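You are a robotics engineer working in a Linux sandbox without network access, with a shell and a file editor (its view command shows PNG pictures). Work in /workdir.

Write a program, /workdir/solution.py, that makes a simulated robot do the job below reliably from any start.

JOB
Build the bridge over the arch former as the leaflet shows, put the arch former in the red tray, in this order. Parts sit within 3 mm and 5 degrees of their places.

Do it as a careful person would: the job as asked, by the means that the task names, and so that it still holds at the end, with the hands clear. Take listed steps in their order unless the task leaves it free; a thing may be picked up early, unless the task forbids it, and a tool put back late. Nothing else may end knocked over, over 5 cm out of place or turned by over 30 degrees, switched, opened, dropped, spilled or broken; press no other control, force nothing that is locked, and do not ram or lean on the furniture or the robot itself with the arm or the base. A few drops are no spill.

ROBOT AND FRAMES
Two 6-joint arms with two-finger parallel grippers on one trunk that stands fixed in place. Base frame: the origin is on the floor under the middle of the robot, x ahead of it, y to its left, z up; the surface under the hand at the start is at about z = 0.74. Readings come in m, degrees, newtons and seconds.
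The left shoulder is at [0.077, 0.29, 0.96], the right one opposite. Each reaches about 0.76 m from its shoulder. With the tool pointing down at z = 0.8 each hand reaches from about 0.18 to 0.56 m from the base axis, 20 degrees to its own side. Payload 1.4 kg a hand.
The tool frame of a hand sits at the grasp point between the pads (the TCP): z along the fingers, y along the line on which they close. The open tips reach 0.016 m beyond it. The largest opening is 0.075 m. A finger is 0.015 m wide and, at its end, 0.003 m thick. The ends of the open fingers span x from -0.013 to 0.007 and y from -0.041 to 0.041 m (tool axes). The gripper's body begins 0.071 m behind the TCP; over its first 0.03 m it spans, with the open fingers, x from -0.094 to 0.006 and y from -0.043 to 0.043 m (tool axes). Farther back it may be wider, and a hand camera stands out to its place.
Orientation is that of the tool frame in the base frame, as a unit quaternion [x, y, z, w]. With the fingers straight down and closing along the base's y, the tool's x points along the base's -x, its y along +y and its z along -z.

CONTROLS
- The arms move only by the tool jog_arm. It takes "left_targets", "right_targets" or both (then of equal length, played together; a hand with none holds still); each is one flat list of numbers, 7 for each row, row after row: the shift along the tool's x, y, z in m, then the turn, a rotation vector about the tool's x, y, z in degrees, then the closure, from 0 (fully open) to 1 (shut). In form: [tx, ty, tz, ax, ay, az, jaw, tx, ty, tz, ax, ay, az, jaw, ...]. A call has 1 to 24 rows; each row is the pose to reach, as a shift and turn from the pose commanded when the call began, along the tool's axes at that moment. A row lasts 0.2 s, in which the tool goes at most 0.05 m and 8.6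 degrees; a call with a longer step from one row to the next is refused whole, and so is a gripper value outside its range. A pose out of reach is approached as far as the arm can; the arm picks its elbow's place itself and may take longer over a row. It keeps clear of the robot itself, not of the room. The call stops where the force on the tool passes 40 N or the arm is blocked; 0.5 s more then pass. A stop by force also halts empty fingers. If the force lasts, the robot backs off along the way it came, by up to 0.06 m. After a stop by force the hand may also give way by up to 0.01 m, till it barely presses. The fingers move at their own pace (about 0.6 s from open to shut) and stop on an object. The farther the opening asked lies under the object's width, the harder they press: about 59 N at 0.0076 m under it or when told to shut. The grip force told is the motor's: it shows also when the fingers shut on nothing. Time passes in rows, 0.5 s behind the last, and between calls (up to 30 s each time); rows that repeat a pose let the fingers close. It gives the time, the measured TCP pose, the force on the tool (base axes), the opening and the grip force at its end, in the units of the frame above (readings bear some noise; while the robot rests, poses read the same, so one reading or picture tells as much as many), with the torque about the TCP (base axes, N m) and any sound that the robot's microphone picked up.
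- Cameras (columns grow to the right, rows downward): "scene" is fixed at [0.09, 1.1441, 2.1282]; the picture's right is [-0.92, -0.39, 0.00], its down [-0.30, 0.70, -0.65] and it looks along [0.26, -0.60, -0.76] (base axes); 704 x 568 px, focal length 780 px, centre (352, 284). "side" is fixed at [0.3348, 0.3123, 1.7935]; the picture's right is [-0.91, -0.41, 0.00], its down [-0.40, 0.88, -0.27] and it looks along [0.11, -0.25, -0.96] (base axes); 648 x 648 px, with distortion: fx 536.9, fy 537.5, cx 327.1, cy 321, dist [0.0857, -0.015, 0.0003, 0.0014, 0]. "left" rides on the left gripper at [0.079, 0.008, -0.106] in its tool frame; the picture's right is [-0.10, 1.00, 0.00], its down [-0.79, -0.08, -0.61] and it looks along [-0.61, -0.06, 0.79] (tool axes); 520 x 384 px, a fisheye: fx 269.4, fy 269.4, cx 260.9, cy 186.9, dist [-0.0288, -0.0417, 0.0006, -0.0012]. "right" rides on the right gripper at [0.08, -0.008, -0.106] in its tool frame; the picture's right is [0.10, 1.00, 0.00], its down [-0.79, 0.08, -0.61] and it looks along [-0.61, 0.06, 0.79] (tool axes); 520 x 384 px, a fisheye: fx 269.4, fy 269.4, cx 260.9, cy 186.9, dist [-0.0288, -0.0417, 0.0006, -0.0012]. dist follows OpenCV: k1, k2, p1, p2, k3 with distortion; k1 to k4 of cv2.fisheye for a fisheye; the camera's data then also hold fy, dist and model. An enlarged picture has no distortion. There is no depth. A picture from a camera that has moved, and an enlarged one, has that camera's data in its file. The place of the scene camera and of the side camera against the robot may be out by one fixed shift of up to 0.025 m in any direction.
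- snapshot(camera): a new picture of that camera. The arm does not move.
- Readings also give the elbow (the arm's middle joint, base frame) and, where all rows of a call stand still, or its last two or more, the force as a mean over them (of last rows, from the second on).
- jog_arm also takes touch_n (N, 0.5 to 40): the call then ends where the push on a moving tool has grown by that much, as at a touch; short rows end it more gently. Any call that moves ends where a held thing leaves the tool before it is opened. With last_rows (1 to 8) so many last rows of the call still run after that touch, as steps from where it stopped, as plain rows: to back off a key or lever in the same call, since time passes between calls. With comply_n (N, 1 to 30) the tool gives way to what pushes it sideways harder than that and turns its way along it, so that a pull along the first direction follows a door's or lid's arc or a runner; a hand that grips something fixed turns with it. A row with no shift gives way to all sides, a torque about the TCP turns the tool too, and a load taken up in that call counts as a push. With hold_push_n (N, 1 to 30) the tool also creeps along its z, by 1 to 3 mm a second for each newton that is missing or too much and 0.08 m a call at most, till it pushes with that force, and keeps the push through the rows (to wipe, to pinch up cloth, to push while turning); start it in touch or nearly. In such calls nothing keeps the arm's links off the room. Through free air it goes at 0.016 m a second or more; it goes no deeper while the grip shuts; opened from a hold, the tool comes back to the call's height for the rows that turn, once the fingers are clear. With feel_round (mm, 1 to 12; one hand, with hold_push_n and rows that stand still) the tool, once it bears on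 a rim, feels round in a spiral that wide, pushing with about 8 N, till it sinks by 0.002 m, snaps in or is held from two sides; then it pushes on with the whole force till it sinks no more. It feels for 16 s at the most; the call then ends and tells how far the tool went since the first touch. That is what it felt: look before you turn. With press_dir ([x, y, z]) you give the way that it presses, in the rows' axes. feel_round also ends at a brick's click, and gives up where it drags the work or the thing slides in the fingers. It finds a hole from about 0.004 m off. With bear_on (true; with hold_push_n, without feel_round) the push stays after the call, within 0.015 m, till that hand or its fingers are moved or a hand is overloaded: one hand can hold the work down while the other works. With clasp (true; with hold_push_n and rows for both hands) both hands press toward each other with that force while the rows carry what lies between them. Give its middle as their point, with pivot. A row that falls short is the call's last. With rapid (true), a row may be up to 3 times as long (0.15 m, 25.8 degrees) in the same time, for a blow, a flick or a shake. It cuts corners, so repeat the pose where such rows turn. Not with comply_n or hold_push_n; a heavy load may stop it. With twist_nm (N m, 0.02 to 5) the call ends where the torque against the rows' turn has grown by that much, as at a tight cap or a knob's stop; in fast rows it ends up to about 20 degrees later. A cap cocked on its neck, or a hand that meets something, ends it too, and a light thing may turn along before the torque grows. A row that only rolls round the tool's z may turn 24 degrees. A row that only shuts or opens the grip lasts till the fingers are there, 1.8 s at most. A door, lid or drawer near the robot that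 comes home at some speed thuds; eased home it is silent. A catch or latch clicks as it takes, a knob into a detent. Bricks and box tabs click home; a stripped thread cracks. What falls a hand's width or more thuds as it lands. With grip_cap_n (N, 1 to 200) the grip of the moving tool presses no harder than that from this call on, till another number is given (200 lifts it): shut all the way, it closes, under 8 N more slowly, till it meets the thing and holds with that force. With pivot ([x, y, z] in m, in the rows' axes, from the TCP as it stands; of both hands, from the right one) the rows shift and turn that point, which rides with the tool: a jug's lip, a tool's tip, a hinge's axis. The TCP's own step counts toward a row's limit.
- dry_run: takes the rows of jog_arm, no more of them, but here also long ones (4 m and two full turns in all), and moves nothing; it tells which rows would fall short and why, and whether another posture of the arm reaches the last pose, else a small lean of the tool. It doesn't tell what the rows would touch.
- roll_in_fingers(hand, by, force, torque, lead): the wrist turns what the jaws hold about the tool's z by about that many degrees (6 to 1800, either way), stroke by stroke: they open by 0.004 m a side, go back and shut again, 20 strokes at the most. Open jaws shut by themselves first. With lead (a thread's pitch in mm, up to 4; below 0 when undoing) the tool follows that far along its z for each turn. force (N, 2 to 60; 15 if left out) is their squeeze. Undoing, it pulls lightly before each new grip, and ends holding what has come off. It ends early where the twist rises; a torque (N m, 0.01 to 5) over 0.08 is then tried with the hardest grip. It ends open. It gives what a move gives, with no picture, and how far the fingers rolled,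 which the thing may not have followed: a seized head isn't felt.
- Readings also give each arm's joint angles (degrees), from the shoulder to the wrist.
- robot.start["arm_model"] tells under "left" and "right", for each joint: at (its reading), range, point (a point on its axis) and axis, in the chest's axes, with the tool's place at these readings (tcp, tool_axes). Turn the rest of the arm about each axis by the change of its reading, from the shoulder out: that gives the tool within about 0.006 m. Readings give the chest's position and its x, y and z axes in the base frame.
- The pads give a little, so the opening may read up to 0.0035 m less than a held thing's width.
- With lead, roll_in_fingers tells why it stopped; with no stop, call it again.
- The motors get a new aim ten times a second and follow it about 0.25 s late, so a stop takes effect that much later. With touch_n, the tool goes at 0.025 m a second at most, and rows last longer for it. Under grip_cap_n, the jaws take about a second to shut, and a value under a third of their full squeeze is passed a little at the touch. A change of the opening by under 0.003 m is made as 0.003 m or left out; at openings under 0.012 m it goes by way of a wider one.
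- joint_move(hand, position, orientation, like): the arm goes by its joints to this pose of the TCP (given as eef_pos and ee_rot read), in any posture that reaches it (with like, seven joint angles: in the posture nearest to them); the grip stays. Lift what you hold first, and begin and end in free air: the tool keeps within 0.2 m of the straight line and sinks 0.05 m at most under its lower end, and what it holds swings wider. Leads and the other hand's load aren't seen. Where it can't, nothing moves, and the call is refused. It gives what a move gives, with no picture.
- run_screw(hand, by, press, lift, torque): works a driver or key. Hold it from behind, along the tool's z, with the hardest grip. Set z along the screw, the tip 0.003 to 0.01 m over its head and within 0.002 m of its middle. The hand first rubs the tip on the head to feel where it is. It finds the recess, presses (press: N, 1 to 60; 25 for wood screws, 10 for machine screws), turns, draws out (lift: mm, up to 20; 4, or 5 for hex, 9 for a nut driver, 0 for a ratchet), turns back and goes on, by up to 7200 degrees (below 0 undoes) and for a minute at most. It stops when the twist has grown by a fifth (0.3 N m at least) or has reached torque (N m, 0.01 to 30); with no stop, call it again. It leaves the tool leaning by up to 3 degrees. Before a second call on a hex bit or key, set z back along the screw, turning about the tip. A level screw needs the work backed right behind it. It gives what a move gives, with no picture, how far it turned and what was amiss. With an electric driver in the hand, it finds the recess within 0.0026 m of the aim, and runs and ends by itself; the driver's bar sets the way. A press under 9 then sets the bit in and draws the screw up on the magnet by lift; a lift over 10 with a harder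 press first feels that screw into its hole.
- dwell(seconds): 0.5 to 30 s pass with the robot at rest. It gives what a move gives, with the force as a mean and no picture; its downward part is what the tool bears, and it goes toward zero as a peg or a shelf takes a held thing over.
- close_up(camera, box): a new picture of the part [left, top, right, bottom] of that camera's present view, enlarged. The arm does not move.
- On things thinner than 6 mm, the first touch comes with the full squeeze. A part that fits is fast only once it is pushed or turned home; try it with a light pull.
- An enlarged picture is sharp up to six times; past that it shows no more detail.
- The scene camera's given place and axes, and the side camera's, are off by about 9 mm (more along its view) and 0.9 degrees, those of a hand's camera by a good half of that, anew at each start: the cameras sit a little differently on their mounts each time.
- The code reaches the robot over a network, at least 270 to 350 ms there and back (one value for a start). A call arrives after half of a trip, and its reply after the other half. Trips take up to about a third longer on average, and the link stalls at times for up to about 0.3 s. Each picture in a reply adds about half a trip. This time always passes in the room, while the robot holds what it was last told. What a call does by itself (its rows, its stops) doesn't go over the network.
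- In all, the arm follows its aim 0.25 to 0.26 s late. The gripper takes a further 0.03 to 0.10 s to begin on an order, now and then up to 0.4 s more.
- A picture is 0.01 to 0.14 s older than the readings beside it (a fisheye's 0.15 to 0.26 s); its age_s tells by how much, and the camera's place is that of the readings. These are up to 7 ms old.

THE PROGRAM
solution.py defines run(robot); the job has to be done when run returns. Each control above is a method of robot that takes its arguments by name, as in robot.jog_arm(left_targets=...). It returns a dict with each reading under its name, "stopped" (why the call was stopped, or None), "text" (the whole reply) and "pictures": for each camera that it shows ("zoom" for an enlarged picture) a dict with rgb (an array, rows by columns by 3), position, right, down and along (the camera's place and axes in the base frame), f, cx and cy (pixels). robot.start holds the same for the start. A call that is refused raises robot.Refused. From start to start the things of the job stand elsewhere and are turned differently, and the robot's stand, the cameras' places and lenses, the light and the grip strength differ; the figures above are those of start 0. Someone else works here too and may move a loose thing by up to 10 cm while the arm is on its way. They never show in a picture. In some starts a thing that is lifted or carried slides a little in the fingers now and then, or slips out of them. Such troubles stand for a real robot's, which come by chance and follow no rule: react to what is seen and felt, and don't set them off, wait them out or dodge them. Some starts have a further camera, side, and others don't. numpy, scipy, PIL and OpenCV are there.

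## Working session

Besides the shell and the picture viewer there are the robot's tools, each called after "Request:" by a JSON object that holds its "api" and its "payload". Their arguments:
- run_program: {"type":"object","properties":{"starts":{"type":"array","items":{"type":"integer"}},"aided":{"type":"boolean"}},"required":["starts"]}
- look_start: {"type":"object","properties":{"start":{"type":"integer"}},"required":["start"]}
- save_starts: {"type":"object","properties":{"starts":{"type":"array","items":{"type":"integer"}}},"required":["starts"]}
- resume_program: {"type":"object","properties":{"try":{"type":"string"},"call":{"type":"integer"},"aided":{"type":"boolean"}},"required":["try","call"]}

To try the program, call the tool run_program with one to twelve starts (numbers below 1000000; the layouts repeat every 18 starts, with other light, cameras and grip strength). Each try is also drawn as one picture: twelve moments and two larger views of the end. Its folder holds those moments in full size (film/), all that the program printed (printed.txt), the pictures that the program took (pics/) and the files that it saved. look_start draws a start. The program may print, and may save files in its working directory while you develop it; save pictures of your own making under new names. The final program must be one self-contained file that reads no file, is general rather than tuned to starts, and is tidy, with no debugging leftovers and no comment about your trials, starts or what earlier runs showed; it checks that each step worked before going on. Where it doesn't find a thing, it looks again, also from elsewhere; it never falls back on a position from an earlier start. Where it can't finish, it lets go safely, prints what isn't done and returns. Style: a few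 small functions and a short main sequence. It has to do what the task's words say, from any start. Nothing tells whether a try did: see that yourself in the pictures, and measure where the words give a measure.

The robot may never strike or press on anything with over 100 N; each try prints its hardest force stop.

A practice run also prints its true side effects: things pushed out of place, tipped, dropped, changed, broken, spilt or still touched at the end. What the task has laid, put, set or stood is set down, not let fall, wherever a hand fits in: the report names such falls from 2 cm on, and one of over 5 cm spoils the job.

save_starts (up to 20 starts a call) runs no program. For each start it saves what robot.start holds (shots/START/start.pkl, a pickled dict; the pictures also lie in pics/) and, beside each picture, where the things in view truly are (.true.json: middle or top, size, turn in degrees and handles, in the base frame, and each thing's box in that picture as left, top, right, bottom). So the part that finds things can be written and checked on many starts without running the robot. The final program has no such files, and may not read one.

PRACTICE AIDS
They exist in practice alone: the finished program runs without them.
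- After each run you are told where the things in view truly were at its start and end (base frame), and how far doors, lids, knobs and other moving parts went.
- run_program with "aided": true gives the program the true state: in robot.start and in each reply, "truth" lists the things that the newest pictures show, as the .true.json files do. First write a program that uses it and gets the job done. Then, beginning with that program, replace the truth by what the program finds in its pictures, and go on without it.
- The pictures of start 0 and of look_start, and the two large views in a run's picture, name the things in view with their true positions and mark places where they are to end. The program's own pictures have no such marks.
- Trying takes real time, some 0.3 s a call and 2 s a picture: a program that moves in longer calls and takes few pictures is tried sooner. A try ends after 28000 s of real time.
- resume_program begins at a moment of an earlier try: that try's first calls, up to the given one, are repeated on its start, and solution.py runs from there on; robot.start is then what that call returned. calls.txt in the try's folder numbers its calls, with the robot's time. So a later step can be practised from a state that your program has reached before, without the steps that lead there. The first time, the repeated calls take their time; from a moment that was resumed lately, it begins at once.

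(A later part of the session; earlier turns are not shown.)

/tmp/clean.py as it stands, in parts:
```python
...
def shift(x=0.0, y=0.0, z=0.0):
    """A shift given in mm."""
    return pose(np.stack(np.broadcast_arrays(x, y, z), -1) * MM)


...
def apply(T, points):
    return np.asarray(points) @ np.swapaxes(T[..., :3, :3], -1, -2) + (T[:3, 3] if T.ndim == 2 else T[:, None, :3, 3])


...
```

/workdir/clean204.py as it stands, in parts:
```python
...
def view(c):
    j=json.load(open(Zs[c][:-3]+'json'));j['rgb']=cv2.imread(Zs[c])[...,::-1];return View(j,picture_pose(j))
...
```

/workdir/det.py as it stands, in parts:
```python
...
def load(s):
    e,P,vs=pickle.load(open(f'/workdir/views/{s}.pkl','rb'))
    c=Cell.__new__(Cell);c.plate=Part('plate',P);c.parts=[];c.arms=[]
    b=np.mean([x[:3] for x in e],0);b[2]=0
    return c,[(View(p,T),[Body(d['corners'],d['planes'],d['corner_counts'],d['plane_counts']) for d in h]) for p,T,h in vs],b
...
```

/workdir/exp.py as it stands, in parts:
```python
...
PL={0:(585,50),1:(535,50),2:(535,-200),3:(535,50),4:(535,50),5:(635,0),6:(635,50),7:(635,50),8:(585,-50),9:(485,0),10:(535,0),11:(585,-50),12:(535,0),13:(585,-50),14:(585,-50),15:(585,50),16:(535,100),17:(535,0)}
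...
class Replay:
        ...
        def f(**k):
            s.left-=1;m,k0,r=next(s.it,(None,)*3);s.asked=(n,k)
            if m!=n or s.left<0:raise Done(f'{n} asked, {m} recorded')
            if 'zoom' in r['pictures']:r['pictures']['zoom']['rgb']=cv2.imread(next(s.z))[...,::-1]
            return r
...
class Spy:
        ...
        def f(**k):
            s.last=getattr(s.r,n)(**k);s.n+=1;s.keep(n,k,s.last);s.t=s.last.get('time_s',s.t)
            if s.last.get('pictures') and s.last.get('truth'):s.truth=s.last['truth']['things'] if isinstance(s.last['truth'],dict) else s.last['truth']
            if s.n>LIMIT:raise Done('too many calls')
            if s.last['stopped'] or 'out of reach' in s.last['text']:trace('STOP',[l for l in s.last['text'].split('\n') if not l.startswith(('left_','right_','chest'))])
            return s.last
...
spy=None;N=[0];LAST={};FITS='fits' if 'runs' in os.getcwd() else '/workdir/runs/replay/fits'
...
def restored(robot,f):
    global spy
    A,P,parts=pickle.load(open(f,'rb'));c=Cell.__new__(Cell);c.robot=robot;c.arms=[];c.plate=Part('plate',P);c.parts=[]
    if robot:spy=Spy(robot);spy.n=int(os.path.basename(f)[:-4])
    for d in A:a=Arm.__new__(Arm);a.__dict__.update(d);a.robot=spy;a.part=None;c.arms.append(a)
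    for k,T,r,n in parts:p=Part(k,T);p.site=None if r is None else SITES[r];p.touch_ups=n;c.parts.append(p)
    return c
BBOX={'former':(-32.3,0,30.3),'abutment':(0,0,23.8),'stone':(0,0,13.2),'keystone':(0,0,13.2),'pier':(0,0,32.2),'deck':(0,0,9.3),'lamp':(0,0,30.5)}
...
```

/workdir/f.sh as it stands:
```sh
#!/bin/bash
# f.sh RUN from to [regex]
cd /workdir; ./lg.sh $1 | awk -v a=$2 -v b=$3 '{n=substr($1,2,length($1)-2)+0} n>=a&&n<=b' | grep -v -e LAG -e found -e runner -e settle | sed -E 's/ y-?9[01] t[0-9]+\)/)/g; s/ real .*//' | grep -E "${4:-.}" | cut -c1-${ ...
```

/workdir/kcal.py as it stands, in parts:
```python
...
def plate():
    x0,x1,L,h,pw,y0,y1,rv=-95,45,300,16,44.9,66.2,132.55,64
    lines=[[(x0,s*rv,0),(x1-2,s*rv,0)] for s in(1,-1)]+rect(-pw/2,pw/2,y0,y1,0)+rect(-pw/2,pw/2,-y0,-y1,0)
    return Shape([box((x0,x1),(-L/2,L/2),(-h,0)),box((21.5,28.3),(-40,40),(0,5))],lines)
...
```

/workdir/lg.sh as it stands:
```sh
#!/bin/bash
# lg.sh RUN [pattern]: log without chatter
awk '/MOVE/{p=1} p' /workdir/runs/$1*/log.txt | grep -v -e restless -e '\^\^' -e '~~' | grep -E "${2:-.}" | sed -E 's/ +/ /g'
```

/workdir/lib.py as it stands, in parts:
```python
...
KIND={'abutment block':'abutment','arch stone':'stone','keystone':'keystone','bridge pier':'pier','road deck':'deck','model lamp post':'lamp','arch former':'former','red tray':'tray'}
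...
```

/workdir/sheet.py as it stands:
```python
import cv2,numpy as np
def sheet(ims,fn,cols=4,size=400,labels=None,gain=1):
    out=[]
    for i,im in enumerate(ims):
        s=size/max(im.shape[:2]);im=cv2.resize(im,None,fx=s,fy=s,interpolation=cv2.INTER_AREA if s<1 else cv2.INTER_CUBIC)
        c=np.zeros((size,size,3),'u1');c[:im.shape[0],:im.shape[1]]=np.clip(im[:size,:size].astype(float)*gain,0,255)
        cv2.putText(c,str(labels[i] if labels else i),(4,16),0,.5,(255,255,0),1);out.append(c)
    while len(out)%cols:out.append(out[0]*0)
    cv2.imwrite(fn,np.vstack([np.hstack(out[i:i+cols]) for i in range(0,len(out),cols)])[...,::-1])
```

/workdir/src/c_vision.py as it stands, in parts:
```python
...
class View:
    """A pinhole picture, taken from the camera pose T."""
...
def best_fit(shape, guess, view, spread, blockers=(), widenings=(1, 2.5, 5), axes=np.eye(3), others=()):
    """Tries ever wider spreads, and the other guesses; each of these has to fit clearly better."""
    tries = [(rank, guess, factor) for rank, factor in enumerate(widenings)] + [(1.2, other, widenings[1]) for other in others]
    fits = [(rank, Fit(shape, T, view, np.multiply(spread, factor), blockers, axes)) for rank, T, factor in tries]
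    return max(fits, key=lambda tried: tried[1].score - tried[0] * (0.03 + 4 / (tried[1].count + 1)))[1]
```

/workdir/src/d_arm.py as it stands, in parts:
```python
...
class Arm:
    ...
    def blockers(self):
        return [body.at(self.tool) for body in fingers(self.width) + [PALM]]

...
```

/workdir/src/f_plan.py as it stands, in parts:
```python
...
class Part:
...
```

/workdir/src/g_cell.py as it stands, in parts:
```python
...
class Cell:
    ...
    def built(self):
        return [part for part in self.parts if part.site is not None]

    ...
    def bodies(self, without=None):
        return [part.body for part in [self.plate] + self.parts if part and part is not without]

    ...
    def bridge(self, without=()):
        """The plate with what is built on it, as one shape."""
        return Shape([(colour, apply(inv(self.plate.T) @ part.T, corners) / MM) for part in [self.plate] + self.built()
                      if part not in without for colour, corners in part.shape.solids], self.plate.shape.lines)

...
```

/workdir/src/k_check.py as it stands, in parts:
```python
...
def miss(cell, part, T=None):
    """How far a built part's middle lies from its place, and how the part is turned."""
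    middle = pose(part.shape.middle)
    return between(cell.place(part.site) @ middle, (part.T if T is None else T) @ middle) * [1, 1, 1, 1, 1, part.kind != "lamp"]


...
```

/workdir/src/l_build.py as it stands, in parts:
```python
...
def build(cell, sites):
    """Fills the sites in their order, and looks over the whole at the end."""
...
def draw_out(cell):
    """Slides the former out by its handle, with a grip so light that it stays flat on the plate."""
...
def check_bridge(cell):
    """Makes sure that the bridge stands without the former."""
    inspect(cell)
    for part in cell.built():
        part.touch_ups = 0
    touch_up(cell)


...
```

```bash
cd /workdir && cat > stats10.py <<'EOF'
import re,glob,sys,numpy as np
np.set_printoptions(precision=1,suppress=True,linewidth=170)
num=lambda s:np.array(re.findall(r'-?\d+\.?\d*(?:e-?\d+)?',s),float)
rows=[]
for d in sorted(sum((glob.glob(f'/workdir/runs/{r}*') for r in sys.argv[1:]),[])):
    try:t=open(d+'/log.txt').read()
    except OSError:continue
    if 'STEP 4' not in t or 'STEP 3' not in t:continue
    L=t[t.index('STEP 3'):t.index('STEP 4')].split('\n')
    if not any('REST' in l for l in L):continue
    D=np.array([num(l.split('DRAW')[1]) for l in L if 'DRAW' in l]);R=[num(l.split('REST')[1]) for l in L if 'REST' in l][0]
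    S=[{int(r):num(x)[:3] for r,x in re.findall(r' [fks](\d)\((.*?)\)',l)} for l in L if 'TRUTH' in l]
    F=np.array([s[0] for s in S if 0 in s]);S=[s for s in S if all(r in s for r in range(3,10))]
    if not S:continue
    mv=[l for l in L if 'MOVE' in l][0];m=re.search(r'MOVE (\w).*lean (\S+) \[(.*?)\]',mv)
    s=D[(D[:,0]<-5)&(D[:,0]>-40)];A={r:np.mean([x[r] for x in S],0) for r in range(3,10)}
    pushes=len(re.findall(r'PUSH .*-1\. *\] ',t[:t.index('STEP 3')]));allp=len(re.findall('PUSH',t[:t.index('STEP 3')]))
    rows.append((np.mean([S[-1][r][0]-S[0][r][0] for r in (7,8,9)]),f"{d[14:].replace('_start',':')} {m[1]} {m[2]} {num(m[3])[0]:.0f} push {pushes}/{allp} spread {A[4][1]-A[3][1]:.1f} {A[6][1]-A[5][1]:.1f} {A[8][1]-A[7][1]:.1f} z56 {(A[5][2]+A[6][2])/2:.1f} z78 {(A[7][2]+A[8][2])/2:.1f} zk {A[9][2]:.1f} ay {np.mean([A[r][1] for r in range(3,10)]):.1f} fy {F[0,1]:.0f} {F[3:,1].mean():.1f} fz {F[3:,2].mean():.1f} pitch {s[:,4].mean():4.1f} yaw {s[:,5].mean():4.1f} lag {s[:,6:].mean(0)}"))
for g,r in sorted(rows):print(f'{g:4.1f}',r)
EOF
python3 stats10.py 033 034 035 036 037 038 040 042
```

```text
-6.0 040:262 l d30 -82 push 0/0 spread 2.0 0.3 0.3 z56 -0.3 z78 -0.5 zk 0.3 ay 0.0 fy 1 -0.3 fz -0.3 pitch -1.4 yaw  0.2 lag [ 5.3 -0.6  0.6]
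-2.7 042:285 l d36 -83 push 2/3 spread 1.5 0.4 0.3 z56 -0.3 z78 -0.4 zk 0.2 ay -0.1 fy 0 -0.3 fz -0.2 pitch -0.4 yaw -0.2 lag [ 4.2 -0.4  0.3]
-2.3 035:223 l d36 -71 push 0/4 spread 2.1 0.4 -0.1 z56 -0.2 z78 -0.5 zk 0.3 ay -0.0 fy 2 0.0 fz -0.3 pitch -1.3 yaw -0.5 lag [ 3.6 -0.3 -0.6]
-1.3 037:242 l d36 -71 push 1/1 spread 1.9 0.4 -0.2 z56 0.2 z78 -0.2 zk 0.3 ay 0.9 fy 1 1.0 fz -0.3 pitch -1.1 yaw  0.4 lag [ 3.2 -0.4 -0.6]
-1.3 040:264 l d36 -71 push 0/0 spread 1.7 0.4 0.2 z56 0.2 z78 -0.6 zk -0.0 ay 0.1 fy 1 -0.8 fz -0.1 pitch -0.8 yaw  1.2 lag [1.8 0.2 0.3]
-1.3 042:278 l d36 -71 push 0/0 spread 1.2 0.3 -0.4 z56 -0.1 z78 -0.4 zk 0.4 ay 0.3 fy 0 0.0 fz -0.3 pitch -0.5 yaw  0.0 lag [ 2.9 -0.1 -0.8]
-1.3 042:288 l d36 -71 push 0/1 spread 1.3 0.0 -0.4 z56 -0.3 z78 -0.5 zk 0.4 ay 0.4 fy 1 0.0 fz -0.1 pitch -0.5 yaw -0.2 lag [ 2.2 -0.5 -0.8]
-1.0 033:140 l d36 -71 push 0/1 spread 1.5 -0.6 -0.4 z56 -0.3 z78 -0.5 zk 0.3 ay 0.5 fy 0 0.1 fz -0.3 pitch -1.3 yaw  0.5 lag [ 3.7  0.4 -1.4]
-1.0 033:148 l d36 -71 push 1/1 spread 1.2 -0.3 -0.4 z56 0.2 z78 -0.3 zk 0.6 ay 0.4 fy 1 0.3 fz -0.3 pitch -1.2 yaw  0.4 lag [ 1.5  0.7 -0.5]
-1.0 033:150 l d36 -71 push 0/0 spread 0.7 0.4 0.1 z56 -0.1 z78 -0.4 zk 0.9 ay 0.1 fy 1 0.3 fz -0.1 pitch -0.7 yaw -0.4 lag [ 2.8 -0.1 -0.3]
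-1.0 035:224 l d36 -71 push 0/3 spread 0.9 0.4 0.0 z56 0.2 z78 -0.2 zk 0.5 ay 1.0 fy 1 1.1 fz -0.3 pitch -0.5 yaw -0.0 lag [ 3.6 -0.5 -0.7]
-1.0 035:225 r d36 -71 push 0/3 spread 1.2 0.4 -0.2 z56 0.4 z78 -0.6 zk -0.0 ay 0.3 fy 0 0.8 fz -0.3 pitch -1.0 yaw -0.0 lag [3.6 0.1 0.3]
-1.0 037:239 l d30 -82 push 1/5 spread 1.1 0.4 0.5 z56 0.2 z78 -0.2 zk -0.0 ay -1.0 fy -1 -1.8 fz 0.4 pitch -0.9 yaw  0.8 lag [ 2.7  0.1 -2.4]
-1.0 037:247 l d36 -71 push 0/0 spread 0.9 0.4 -0.1 z56 0.5 z78 -0.3 zk 0.7 ay 0.2 fy 0 -0.5 fz -0.3 pitch -0.8 yaw -0.2 lag [ 3.7 -1.  -0.2]
-1.0 038:241 l d36 -71 push 0/0 spread 1.9 -0.6 -0.4 z56 -0.3 z78 -0.5 zk 0.3 ay -0.6 fy 0 -0.2 fz -0.3 pitch -0.8 yaw -0.8 lag [ 4.2 -0.9  0. ]
-0.7 033:154 l d36 -71 push 0/0 spread 0.5 0.4 -0.4 z56 0.2 z78 -0.4 zk 0.8 ay 0.2 fy 1 0.0 fz -0.3 pitch -1.1 yaw  0.1 lag [ 2.7  0.2 -0.2]
-0.7 035:221 l d36 -71 push 1/3 spread 1.4 0.4 0.3 z56 0.2 z78 -0.4 zk 0.2 ay 0.2 fy 0 0.5 fz -0.1 pitch -1.4 yaw  0.3 lag [ 3.1 -0.1  1. ]
-0.7 037:236 r d36 -71 push 0/0 spread 1.2 0.8 -0.4 z56 0.4 z78 -0.3 zk 0.2 ay 0.3 fy 0 1.0 fz 0.2 pitch -1.1 yaw -0.1 lag [ 3.1 -0.1  0.1]
-0.7 040:263 l d36 -71 push 2/2 spread 1.2 0.4 -0.4 z56 0.2 z78 -0.2 zk 0.2 ay 0.3 fy 0 1.0 fz -0.3 pitch -1.2 yaw  0.5 lag [ 3.4 -0.7 -0.3]
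-0.7 040:268 l d36 -71 push 0/0 spread 0.7 0.4 -0.2 z56 0.2 z78 -0.1 zk 0.7 ay 0.2 fy 0 0.7 fz 0.4 pitch -1.3 yaw -0.3 lag [ 1.2 -0.9 -0.2]
-0.7 040:277 l d36 -71 push 0/2 spread 2.0 -0.6 -0.4 z56 -0.3 z78 -0.4 zk 0.2 ay -0.6 fy 0 -0.2 fz -0.1 pitch -1.0 yaw -0.5 lag [ 2.2  0.5 -0.9]
-0.3 033:137 l d36 -71 push 0/0 spread 1.2 -0.4 -0.4 z56 0.2 z78 -0.1 zk 0.4 ay 0.6 fy 1 1.3 fz 0.0 pitch  0.7 yaw -0.2 lag [ 2.  -0.2 -1. ]
-0.3 033:151 l d36 -83 push 0/0 spread 1.1 -0.6 -0.4 z56 0.2 z78 0.0 zk 1.0 ay 0.4 fy 1 0.7 fz 0.5 pitch -0.0 yaw -0.5 lag [ 1.1  0.5 -0.6]
-0.3 033:156 l d36 -71 push 1/1 spread 1.2 0.4 -0.0 z56 0.7 z78 -0.2 zk -0.1 ay 0.2 fy 0 -0.5 fz -0.3 pitch -1.1 yaw  0.8 lag [ 2.8 -1.4 -0.1]
-0.3 033:161 l d36 -71 push 0/0 spread 0.2 0.4 -0.4 z56 0.2 z78 -0.2 zk 1.2 ay 0.1 fy 0 -0.1 fz -0.3 pitch -1.1 yaw  0.6 lag [ 3.4  0.4 -0.1]
-0.3 037:240 l d36 -71 push 1/1 spread 1.2 1.3 -0.4 z56 0.2 z78 -0.5 zk -0.1 ay 0.4 fy 1 0.2 fz -0.3 pitch -1.3 yaw  0.1 lag [ 3.  -0.4 -0.6]
-0.3 037:243 r d36 -71 push 0/0 spread 0.2 0.4 0.6 z56 0.7 z78 -0.2 zk 0.2 ay 0.0 fy 0 0.2 fz 0.2 pitch -0.7 yaw -0.0 lag [ 1.7  0.2 -0.3]
-0.3 037:245 l d36 -71 push 2/2 spread 1.2 0.2 -0.4 z56 -0.1 z78 -0.4 zk 1.2 ay 0.3 fy 1 0.3 fz -0.3 pitch -0.8 yaw  0.2 lag [ 2.5 -0.  -1.4]
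-0.3 037:248 l d36 -71 push 0/0 spread 0.9 0.3 -0.4 z56 0.2 z78 -0.3 zk 0.7 ay 0.3 fy 0 0.2 fz -0.3 pitch -0.7 yaw  0.4 lag [ 2.8 -0.2 -0.1]
-0.3 037:249 l d36 -71 push 0/0 spread 0.7 0.4 0.1 z56 -0.3 z78 -0.4 zk 0.6 ay 0.1 fy 1 0.7 fz -0.3 pitch -1.0 yaw -0.3 lag [ 4.3 -0.3  0.8]
-0.3 040:266 l d36 -71 push 1/1 spread 1.2 0.4 -0.4 z56 0.2 z78 -0.2 zk 0.6 ay 0.3 fy 1 0.0 fz -0.3 pitch -0.6 yaw  0.7 lag [ 3.8 -0.  -0.6]
-0.3 040:275 l d36 -71 push 0/1 spread 1.2 0.4 0.1 z56 -0.1 z78 -0.4 zk 0.5 ay -0.2 fy 0 0.0 fz -0.3 pitch -0.7 yaw  0.2 lag [ 2.7  0.7 -1.1]
-0.3 042:284 l d36 -71 push 0/0 spread 1.2 -0.6 -0.4 z56 0.2 z78 -0.1 zk 0.9 ay 0.4 fy 0 1.0 fz -0.3 pitch -0.9 yaw  0.1 lag [ 3.5 -0.2 -0.3]
-0.3 042:290 r d36 -71 push 0/0 spread 1.0 -0.6 -0.4 z56 0.2 z78 -0.1 zk 1.4 ay 0.5 fy 1 0.8 fz 0.0 pitch -0.7 yaw -0.6 lag [ 2.7 -0.3  0. ]
-0.3 042:294 l d30 -82 push 1/5 spread 1.6 0.4 -0.4 z56 0.2 z78 -0.2 zk 0.1 ay 0.2 fy 1 1.0 fz -0.3 pitch -1.2 yaw  0.4 lag [4.3 0.  0.3]
 0.0 033:149 l d36 -71 push 0/0 spread 1.2 -0.3 -0.4 z56 0.2 z78 0.2 zk 0.2 ay -0.5 fy -2 -1.3 fz -0.3 pitch -1.6 yaw  0.7 lag [ 4.2  0.4 -0.3]
 0.0 033:152 l d30 -82 push 1/1 spread 0.5 0.4 -0.4 z56 0.2 z78 0.0 zk 0.5 ay 0.2 fy 0 0.8 fz -0.3 pitch -0.9 yaw  0.4 lag [ 3.5  0.9 -1.4]
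 0.0 035:204 l d30 -82 push 0/0 spread 1.2 0.4 -0.0 z56 -0.2 z78 -0.3 zk 0.5 ay -0.2 fy 0 0.0 fz -0.3 pitch -1.0 yaw -0.3 lag [ 4.   0.3 -0.5]
 0.0 040:265 l d30 -82 push 1/1 spread 1.2 -0.6 -0.4 z56 0.2 z78 -0.1 zk 0.6 ay 0.4 fy 1 0.5 fz -0.3 pitch -0.7 yaw  0.2 lag [ 2.   0.1 -0.5]
 0.0 040:269 l d36 -71 push 1/1 spread 1.2 0.3 -0.4 z56 0.2 z78 -0.2 zk 0.2 ay 0.3 fy 2 0.3 fz -0.3 pitch -1.0 yaw  0.5 lag [ 4.3 -0.1  0.8]
 0.0 042:281 l d36 -71 push 0/0 spread -0.2 -0.6 -0.4 z56 0.2 z78 -0.1 zk 1.2 ay 0.3 fy 1 0.4 fz -0.3 pitch -0.7 yaw -0.1 lag [ 3.6 -0.3  0. ]
 0.0 042:283 l d36 -71 push 1/2 spread 1.2 -0.6 -0.4 z56 0.2 z78 -0.2 zk 0.5 ay 0.5 fy 1 0.6 fz -0.3 pitch -0.1 yaw -0.2 lag [ 4.6 -0.1 -0.2]
 0.0 042:293 l d36 -71 push 0/0 spread 0.4 0.4 0.6 z56 0.1 z78 0.0 zk 0.6 ay -0.0 fy 0 0.3 fz -0.3 pitch -1.0 yaw -0.1 lag [ 2.5  0.7 -1.6]
 0.0 042:295 l d36 -71 push 1/1 spread 0.9 0.4 0.6 z56 0.4 z78 -0.0 zk 0.2 ay 0.1 fy 0 1.0 fz -0.1 pitch -0.7 yaw -1.5 lag [ 3.5 -0.6 -0.3]
```

```bash
cd /workdir && cat > rp.py <<'EOF'
import exp
from exp import *
def resumed(run,n):
    r=Replay(run)
    for _ in range(n):
        m,k,rep=next(r.it)
        if 'zoom' in rep['pictures']:next(r.z)
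    return restored(r,f'{r.d}/snaps/{n}.pkl')
def snaps(run):return sorted(int(os.path.basename(f)[:-4]) for f in exp._g.glob(f'/workdir/runs/{run}*/snaps/*.pkl'))
def stepcall(run,step):
    import re
    m=re.search(rf'\[(\d+)\] STEP {step}',open(exp._g.glob(f'/workdir/runs/{run}*')[0]+'/log.txt').read());return m and int(m[1])
EOF
cat > dumpm.py <<'EOF'
from rp import *
import copy,re
run=sys.argv[1];out=[];exp.note=lambda *a:None;exp.trace=lambda *a:None
log=open(exp._g.glob(f'/workdir/runs/{run}*')[0]+'/log.txt').read()
lamp=[int(x) for x in re.findall(r'\[(\d+)\] MOVE \w+ lamp.*last=True',log)]
cur={}
sb=exp.sight_bridge
def sight(cell,arm,view,without=(),learn=True):
    if cur.get('on'):
        cur.update(on=False,view=copy.copy(view),blockers=arm.blockers(),plate=cell.plate.T,parts=[(p.kind,p.T,p.site and p.site.rank) for p in cell.parts],without=[p.site.rank for p in without if p and p.site],arm=arm.name,n=exp.spy.n)
        seen=sb(cell,arm,view,without,learn);cur['after']=view.T;cur['seen']=seen;return seen
    return sb(cell,arm,view,without,learn)
exp.sight_bridge=sight
def note(tag,part,fit):
    if tag=='built':cur['fits'].append((part.site.rank,fit.T,fit.score,fit.count,fit.view))
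exp.note=note
ms=exp.measure
def measure(cell,arm,parts,doubted=None):
    cur.clear();cur.update(on=True,fits=[],doubted=doubted and doubted.site.rank);r=ms(cell,arm,parts,doubted)
    T={}
    P=shift(PL[exp.START%18][0]-5,PL[exp.START%18][1],756)
    for t in exp.spy.truth or []:
        if 'centre' not in t or KIND.get(t['name'],'tray')=='tray':continue
        k=KIND[t['name']];d,s=min(((np.array(t['centre'])*1000-apply(P@s.T,np.array(BBOX[k])*MM)*1000,s) for s in SITES if s.kind==k),key=lambda e:np.linalg.norm(e[0]))
        if np.linalg.norm(d)<30:T[s.rank]=d
    d=dict(cur,truth=T,run=run)
    for v in [d['view']]+[f[4] for f in d['fits']]:v.__dict__.setdefault('u8',None)
    d['view']=(d['view'].image.astype(np.uint8),d['view'].f,d['view'].centre,d['view'].T);d['blockers']=None if 0 else d['blockers']
    d['fits']=[(a,b,c,e,(v.image.astype(np.uint8),v.f,v.centre,v.T)) for a,b,c,e,v in d['fits']]
    out.append(d);return r
exp.measure=measure
for n,step in ((lamp[-1] if lamp else None,2),(stepcall(run,3),3)):
    if n is None or n not in snaps(run):continue
    c=resumed(run,n)
    try:
        if step==2:build(c,SITES)
        else:draw_out(c);check_bridge(c)
    except (Done,Trouble) as e:print(run,step,'cut',e)
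os.makedirs('/tmp/ms',exist_ok=True);pickle.dump(out,open(f'/tmp/ms/{run}.pkl','wb'));print(run,len(out),round(time.process_time()))
EOF
export OMP_NUM_THREADS=1 OPENBLAS_NUM_THREADS=1; df -h /tmp | tail -1; time (ls runs | grep -E '^04[02]_' | xargs -P 2 -n 1 python3 dumpm.py 2>&1 | tail -50); du -sh /tmp/ms
```

```text
/dev/vda        252G   15G   67G  18% /
040_start262 3 cut close_up asked, jog_arm recorded
040_start262 11 32
040_start263 2 cut jog_arm asked, close_up recorded
040_start263 15 35
040_start264 2 cut jog_arm asked, close_up recorded
040_start264 7 27
040_start265 3 cut close_up asked, jog_arm recorded
040_start265 15 32
040_start267 0 0
040_start266 3 cut close_up asked, jog_arm recorded
040_start266 15 33
040_start268 9 28
040_start269 3 cut jog_arm asked, close_up recorded
040_start269 10 27
040_start275 3 cut jog_arm asked, close_up recorded
040_start275 18 33
040_start277 2 cut close_up asked, jog_arm recorded
040_start277 17 31
042_start278 15 30
042_start281 18 42
042_start283 18 46
042_start284 18 47
042_start285 21 46
042_start288 15 35
042_start290 21 47
042_start293 24 43
042_start295 18 40
042_start294 38 62
853M	/tmp/ms
real	6m6.099s
user	11m38.359s
sys	0m19.194s
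```

```bash
cd /workdir && cat > evalm.py <<'EOF'
import exp
from exp import *
def V(t,T=None):
    v=View.__new__(View);v.image=t[0].astype(np.float32);v.f,v.centre,v.T=t[1:];v.size=np.array(v.image.shape[1::-1])
    if T is not None:v.T=T
    return v
def mk(d):
    c=Cell.__new__(Cell);c.plate=Part('plate',d['plate']);c.parts=[]
    for k,T,r in d['parts']:p=Part(k,T);p.site=None if r is None else SITES[r];c.parts.append(p)
    return c
def variants(c,d):
    B=c.built();st=[p for p in B if 'stone' in p.kind];ab=[p for p in B if p.site.rank>9];fo=[p for p in B if p.kind=='former']
    return {'cur':([p for p in B if p.site.rank in d['without']],(2,.5)),'base':(st+ab+fo,(2,.5)),'piers':(st+fo+[p for p in ab if p.kind!='pier'],(2,.5)),'up':(st+fo,(2,.5)),'base.2':(st+ab+fo,(2,.2))}
if __name__=='__main__':
  R=[]
  for f in sys.argv[2:]:
    for d in pickle.load(open(f,'rb')):
        fits=[x for x in d['fits'] if 3<=x[0]<=9 and x[3]>=40 and x[2]>.45 and x[0] in d['truth']]
        if not fits or not any(r==12 for _,_,r in d['parts']):continue
        c=mk(d);view=V(d['view']);P={p.site.rank:p for p in c.built()}
        for name,(wo,spread) in variants(c,d).items():
            others=[p.body for p in c.parts if p.site is None or p in wo]
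            bf=best_fit(c.bridge(wo),c.plate.T,view,spread,d['blockers']+others,widenings=(1,2.5))
            seen=d['after']@inv(view.T)@bf.T@inv(c.plate.T)
            for r,_,_,_,v in fits:
                p=P[r];bl=d['blockers']+[b.at(seen) for b in c.bodies(without=p)]
                ft=best_fit(p.shape,seen@p.T,V(v),SEATED,bl,widenings=(1,3))
                R.append((d['run'],d['n'],d['doubted'] or 0,name,r,miss(c,p,inv(seen)@ft.T)[0],d['truth'][r][0],miss(c,p)[0],bf.count,bf.score))
  pickle.dump(R,open(sys.argv[1],'wb'))
EOF
cat > showm.py <<'EOF'
import pickle,numpy as np,collections
R=pickle.load(open('/tmp/r1.pkl','rb'))+pickle.load(open('/tmp/r2.pkl','rb'))
for closer in (0,1):
  for name in dict.fromkeys(r[3] for r in R):
    S=[r for r in R if r[3]==name and bool(r[2])==closer];e=np.array([r[5]-r[6] for r in S])
    G=collections.defaultdict(list)
    for r in S:G[r[0],r[1]].append(r[5]-r[6])
    m=np.array([np.mean(g) for g in G.values()]);w=np.concatenate([np.array(g)-np.mean(g) for g in G.values()])
    print(closer,f'{name:8}',len(e),f'mean {e.mean():.2f} sd {e.std():.2f} p90 {np.percentile(abs(e),90):.2f} max {abs(e).max():.1f} | view sd {m.std():.2f} within {w.std():.2f} count {np.mean([r[8] for r in S]):.0f}')
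EOF
export OMP_NUM_THREADS=1 OPENBLAS_NUM_THREADS=1; F=($(ls /tmp/ms/*.pkl)); time (python3 evalm.py /tmp/r1.pkl ${F[@]:0:11} & python3 evalm.py /tmp/r2.pkl ${F[@]:11}; wait); python3 showm.py
```

```text
0 cur      272 mean 0.46 sd 0.98 p90 1.60 max 4.0 | view sd 0.53 within 0.82 count 673
0 base     272 mean 0.45 sd 1.03 p90 1.61 max 5.1 | view sd 0.44 within 0.93 count 272
0 piers    272 mean 0.48 sd 0.96 p90 1.58 max 4.3 | view sd 0.47 within 0.84 count 402
0 up       272 mean 0.04 sd 1.22 p90 1.89 max 6.3 | view sd 0.85 within 0.87 count 1313
0 base.2   272 mean 0.46 sd 0.95 p90 1.48 max 5.1 | view sd 0.40 within 0.86 count 272
1 cur      164 mean -0.55 sd 2.14 p90 3.53 max 7.4 | view sd 2.15 within 0.11 count 707
1 base     164 mean -0.61 sd 2.34 p90 3.62 max 8.7 | view sd 2.35 within 0.09 count 173
1 piers    164 mean -0.72 sd 2.33 p90 4.07 max 8.6 | view sd 2.33 within 0.10 count 244
1 up       164 mean -0.75 sd 2.35 p90 3.89 max 8.1 | view sd 2.36 within 0.09 count 1072
1 base.2   164 mean -0.58 sd 2.27 p90 3.49 max 8.6 | view sd 2.28 within 0.09 count 173
real	2m35.390s
user	4m31.833s
sys	0m5.549s
```

```bash
cd /workdir && cat > stats11.py <<'EOF'
import re,glob,sys,numpy as np
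np.set_printoptions(precision=1,suppress=True,linewidth=190)
num=lambda s:np.array(re.findall(r'-?\d+\.?\d*(?:e-?\d+)?',s),float)
A=[]
for d in sorted(sum((glob.glob(f'/workdir/runs/{r}*') for r in sys.argv[1:]),[])):
    try:t=open(d+'/log.txt').read()
    except OSError:continue
    T={};deck=False;S=[]
    for l in t.split('\n'):
        if 'TRUTH' in l:T={r:num(x)[:3] for r,x in re.findall(r' [ks](\d)\((.*?)\)',l)};deck='d12' in l
        m=re.search(r'SITS (ston|keys)(\d) \[(.*?)\]',l)
        if m:S.append(num(m[3])[:3])
        m=re.search(r'FUSED (ston|keys)(\d) \[(.*?)\] 3',l)
        if m and m[2] in T and abs(T[m[2]]).max()<6:A.append((deck,int(m[2]),*(num(m[3])[:3]-T[m[2]]),*(np.array(S[-3:])[:,0]-T[m[2]][0]),*(np.array(S[-3:])[:,2]-T[m[2]][2])))
A=np.array(A)
for deck in (0,1):
  for rs in ((3,4),(5,6),(7,8),(9,)):
    B=A[(A[:,0]==deck)&np.isin(A[:,1],rs)][:,2:]
    if len(B):print(deck,rs,len(B),'mean',B.mean(0),'sd',B.std(0))
EOF
python3 stats11.py 035 036 037 038 040 042; python3 - <<'EOF'
import pickle,numpy as np
R=pickle.load(open('/tmp/r1.pkl','rb'))+pickle.load(open('/tmp/r2.pkl','rb'))
for rs in ((3,4),(5,6),(7,8),(9,)):
    e=np.array([r[5]-r[6] for r in R if r[3]=='cur' and not r[2] and r[4] in rs]);print(rs,len(e),e.mean().round(2),e.std().round(2),np.percentile(e,[2,10,50,90,98]).round(1))
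EOF
grep -n "SITS ston8\|built stone" runs/042_start285/log.txt | tail -12 | cut -c1-100
```

```text
0 (3, 4) 42 mean [ 0.3 -0.3  0.   1.1  1.4  0.8 -0.6 -0.6 -0.5] sd [0.8 0.8 0.7 0.8 1.1 0.7 0.6 0.6 0.7]
0 (5, 6) 13 mean [ 0.4 -0.   0.1  1.   1.3  0.8 -0.2 -0.3 -0.3] sd [0.5 0.5 0.5 0.9 0.6 0.6 0.5 0.4 0.4]
0 (7, 8) 39 mean [ 0.3 -0.2 -0.   0.2  0.3  0.7 -0.  -0.1 -0.4] sd [0.7 0.7 0.6 1.4 1.7 1.  0.7 0.6 0.9]
0 (9,) 76 mean [ 0.4 -0.1 -0.5 -0.6 -0.8  0.5  0.2 -0.1 -0.2] sd [0.5 0.5 0.5 0.9 1.1 0.8 0.6 0.5 0.7]
1 (3, 4) 28 mean [ 0.7 -0.  -0.2  1.6  2.   1.4 -0.8 -0.8 -0.8] sd [0.5 0.4 0.3 0.7 1.2 0.8 0.4 0.6 0.7]
1 (5, 6) 13 mean [ 0.7  0.1 -0.1  1.1  1.4  0.8 -0.3 -0.5 -0.3] sd [0.5 0.3 0.4 0.4 0.4 0.4 0.4 0.4 0.4]
1 (7, 8) 37 mean [ 0.  -0.   0.7 -0.3 -0.6  0.1  0.9  1.   0.8] sd [0.7 0.6 0.7 1.5 1.7 0.8 1.  1.1 0.8]
1 (9,) 62 mean [ 0.  -0.1  0.2 -1.3 -1.4  0.3  1.1  0.8 -0. ] sd [0.6 0.5 1.1 1.6 1.3 0.9 1.9 1.6 0.8]
(3, 4) 68 1.03 0.87 [-0.5 -0.1  0.9  2.2  3.3]
(5, 6) 68 0.72 0.57 [-0.5  0.   0.8  1.4  1.9]
(7, 8) 68 0.28 0.91 [-2.7 -0.6  0.5  1.2  1.4]
(9,) 68 -0.18 1.05 [-2.6 -1.4 -0.1  0.9  1.5]
850:[695]    #365 built stone 0.62 167 [ 0.31  0.08  0.02  0.13 -0.15 -0.37]
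854:[697]    #367 built stone 0.78 127 [ 0.66  0.18 -0.17 -0.13 -0.33 -0.16]
859:[700]    #369 built stone 0.81 84 [-0.66 -0.71  0.34 -0.07 -0.55 -1.09]
863:[702]    #371 built stone 0.69 91 [-0.3  -0.29 -0.05  0.03 -0.12 -0.48]
867:[705]    #373 built stone 0.89 92 [-0.44 -0.83  0.29  0.81 -1.31  0.54]
959:[758]    #417 built stone 0.78 121 [-0.3   1.17 -0.34 -0.27 -0.42 -0.22]
961:[759]    #418 built stone 0.72 109 [ 1.01  0.99 -0.01 -0.33 -0.02  0.29]
965:[761]    #420 built stone 0.78 134 [-1.18  0.2  -0.09 -0.12 -0.3  -0.05]
966:[761] SITS ston8 [-2.26  0.22 -0.09 -0.12 -0.3  -0.05] 0.78 134
980:[770]    #427 built stone 0.75 137 [ 0.69 -1.34  0.01  0.28 -0.19 -0.06]
982:[771]    #428 built stone 0.68 176 [-0.41 -0.57 -0.18  0.08 -0.23 -0.48]
986:[773]    #430 built stone 0.73 138 [-1.07 -0.12 -0.17 -0.09  0.16  0.22]
```

```bash
cd /workdir && cat > stats12.py <<'EOF'
import re,glob,sys,numpy as np
num=lambda s:np.array(re.findall(r'-?\d+\.?\d*(?:e-?\d+)?',s),float)
def row(l):
    T={int(r):num(x)[:3] for r,x in re.findall(r' [ks](\d)\((.*?)\)',l)}
    if len(T)<7:return None
    return 'x '+' '.join(f'{T[r][0]:2.0f}' for r in (3,5,7,9,8,6,4))+' y '+' '.join(f'{T[r][1]:4.1f}' for r in (3,5,6,4))+' z '+' '.join(f'{T[r][2]:4.1f}' for r in (5,7,9,8,6))
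for d in sorted(sum((glob.glob(f'/workdir/runs/{r}*') for r in sys.argv[1:]),[])):
    try:t=open(d+'/log.txt').read()
    except OSError:continue
    if 'STEP 4' not in t or 'PUSH' not in t[t.index('STEP 4'):]:continue
    print(d[14:]);last=None
    for l in t[t.index('STEP 4'):].split('\n'):
        if 'TRUTH' in l:last=row(l) or last
        if 'PUSH' in l:print('  ',last,'|',re.sub(r' +',' ',l.split('PUSH')[1])[:14],re.sub(r' +',' ',l.split('] [')[-1])[:40])
    print('  ',last)
EOF
python3 stats12.py 02 03 04 | tail -70; python3 - <<'EOF'
EOF
ls runs/039_start253; grep -c . runs/039_start253/calls.txt
```

```text
030_start109
   x -1 -1 -1 -4 -3 -1  0 y -0.1 -0.2  0.2  1.1 z  0.7 -0.6  0.2 -0.6 -0.3 |  keys9 [-3.67  1. 0. 0.] left 50 -90 2.0
   x -1  0  0 -1 -2 -1  0 y -1.1 -0.2  0.2  1.1 z  0.7 -0.6 -0.8 -0.6 -0.3 |  ston8 [-2.11  1. 0. 0.] right 40 90 2.5
   x -1  0  0 -1 -1 -1  0 y -1.1 -0.2  0.2  2.1 z  0.7 -0.6 -0.8 -0.6 -0.3 |  ston8 [-1.71  1. 0. 0.] right 40 90 2.5
   x -1  0  0  0 -1  0  0 y -1.1 -0.2  0.2  2.1 z  0.7 -0.6 -1.8 -0.6 -0.3 |  ston8 [-1.55  1. 0. 0.] right 40 90 2.5
   x -1  0  0  0 -1  0  0 y -1.1 -0.2  0.2  2.1 z  0.7 -0.6 -1.8 -0.6 -0.3
031_start109
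   x -1  0  0 -3 -2 -1  0 y -0.1 -0.2  0.2  1.1 z -0.3 -0.6  0.2 -0.6 -0.3 |  keys9 [-3.26  1. 0. 0.] left 40 -90 2.5
   x -1  0  0 -2 -1 -1  0 y -0.1 -0.2  0.2  2.1 z -0.3 -0.6 -0.8 -0.6 -0.3
035_start223
   x -1 -2 -2 -4 -4 -1 -1 y -1.1 -0.2  0.2  1.1 z -0.3 -0.6  0.2 -0.6 -0.3 |  keys9 [-4.13  1. 0. 0.] left 50 0 -90 2.0
   x -1 -1 -1  1 -2 -1 -1 y -2.1 -0.2  0.2  1.1 z -0.3 -0.6 -0.8 -0.6 -0.3 |  ston8 [-1.81  1. 0. 0.] left 50 0 90 2.0
   x -1 -1  0  2 -1  0 -1 y -2.1 -0.2  0.2  1.1 z -0.3 -0.6 -0.8 -0.6 -0.3
calls.txt
film
film.png
pics
printed.txt
solution.py
900
```

```bash
cd /workdir && ./f.sh 042_start295 160 182 | cut -c1-130 | tail -22; ./f.sh 042_start285 331 336 | tail -5;  n=$(grep -E "gone abut" runs/042_start295/log.txt | sed -E 's/.*#([0-9]+).*/\1/'); m=$(grep -E "lying stone" runs/042_start285/log.txt | grep -F '[335]' | sed -E 's/.*#([0-9]+).*/\1/'); python3 - <<EOF
import cv2
from sheet import sheet
f=lambda r,n:cv2.imread(f'/workdir/runs/{r}/fits/{n:03d}.jpg')[...,::-1]
sheet([f('042_start295',$n-2),f('042_start295',$n),f('042_start285',$m),f('042_start294',237),f('042_start294',242),f('042_start294',246)],'/tmp/s.png',3,480)
EOF
```

```text
[160] lag [-0.43 0.52 1.76 0.41 0.19 0.05]
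[161] lag [ 2.76 -1.15 1.7 0.07 -0.45 -0.11]
[162] lag [ 2.99 0.27 2.46 -0.27 -0.67 -0.07]
[163] lag [ 2.15 0.79 3.32 -0.1 -0.52 -0.02]
[164] #63 bridge plate 0.59 186 [-1.65 0.35 0.91 -0.13 -0.11 0.21]
[164] #64 held abutment 0.68 294 [ 0.03 -0.05 -0.01 -0.08 -0.04 -0.05]
[164] end miss [ 3.73 1.17 2.99 -0.01 -1.46 0.04] 2.5
[167] #65 bridge plate 0.61 379 [ 1.96 0.2 -3.25 0.3 0.23 0.36]
[167] #66 built abutment 0.71 332 [-0.07 0.25 0.42 -0.3 0.33 0.09]
[167] SITS abut2 [ 0.04 0.36 0.42 -0.3 0.34 0.09] 0.71 332
[167] TRUTH f0(-3,1.0,-0.3) a1(0,-0.5,0.2) a2(0,-0.5,0.2)
[167] MOVE right stone w44 twist 0 from [467.74 61.61] to [628.32 -25.56 791. ] last=True tilt 12 lean u38
[170] #67 lying stone 0.67 274 [ 3.05 -0.57 -0.23 0.35 -0.24 1.81]
[172] #68 lying stone 0.75 313 [ 1.27 -1.98 0.72 0.11 -0.11 -0.43]
[178] #69 bridge plate 0.52 502 [ 0.82 1.12 -3.27 -1.02 -0.55 -0.11]
[178] #70 held stone 0.94 160 [-0.42 0.83 -0.16 0.82 -0.02 0.13]
[178] #71 gone abutment 0.30 124 [0.95 0.04 0.06 0.07 0.09 0. ]
[178] TROUBLE the abutment has left its place
[331] SITS ston4 [ 0.41 0.05 0.06 0.25 -0.06 -0.05] 0.89 102
[331] TRUTH f0(0,0.0,-0.3) a1(0,-0.5,0.2) a2(0,0.5,0.2) s3(-1,0.9,-0.2) s4(0,-0.9,-0.2) s5(0,0.8,0.7) s6(1,-0.8,-0.3)
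[331] MOVE left stone w44 twist 0 from [684.87 349.28] to [576. 28.92 816.08] last=True tilt 8 lean d37
[335] #137 lying stone 0.42 261 [-0.8 3.79 -1.05 -0.13 -0.32 0.77]
[335] TROUBLE the stone is not where it was seen
```

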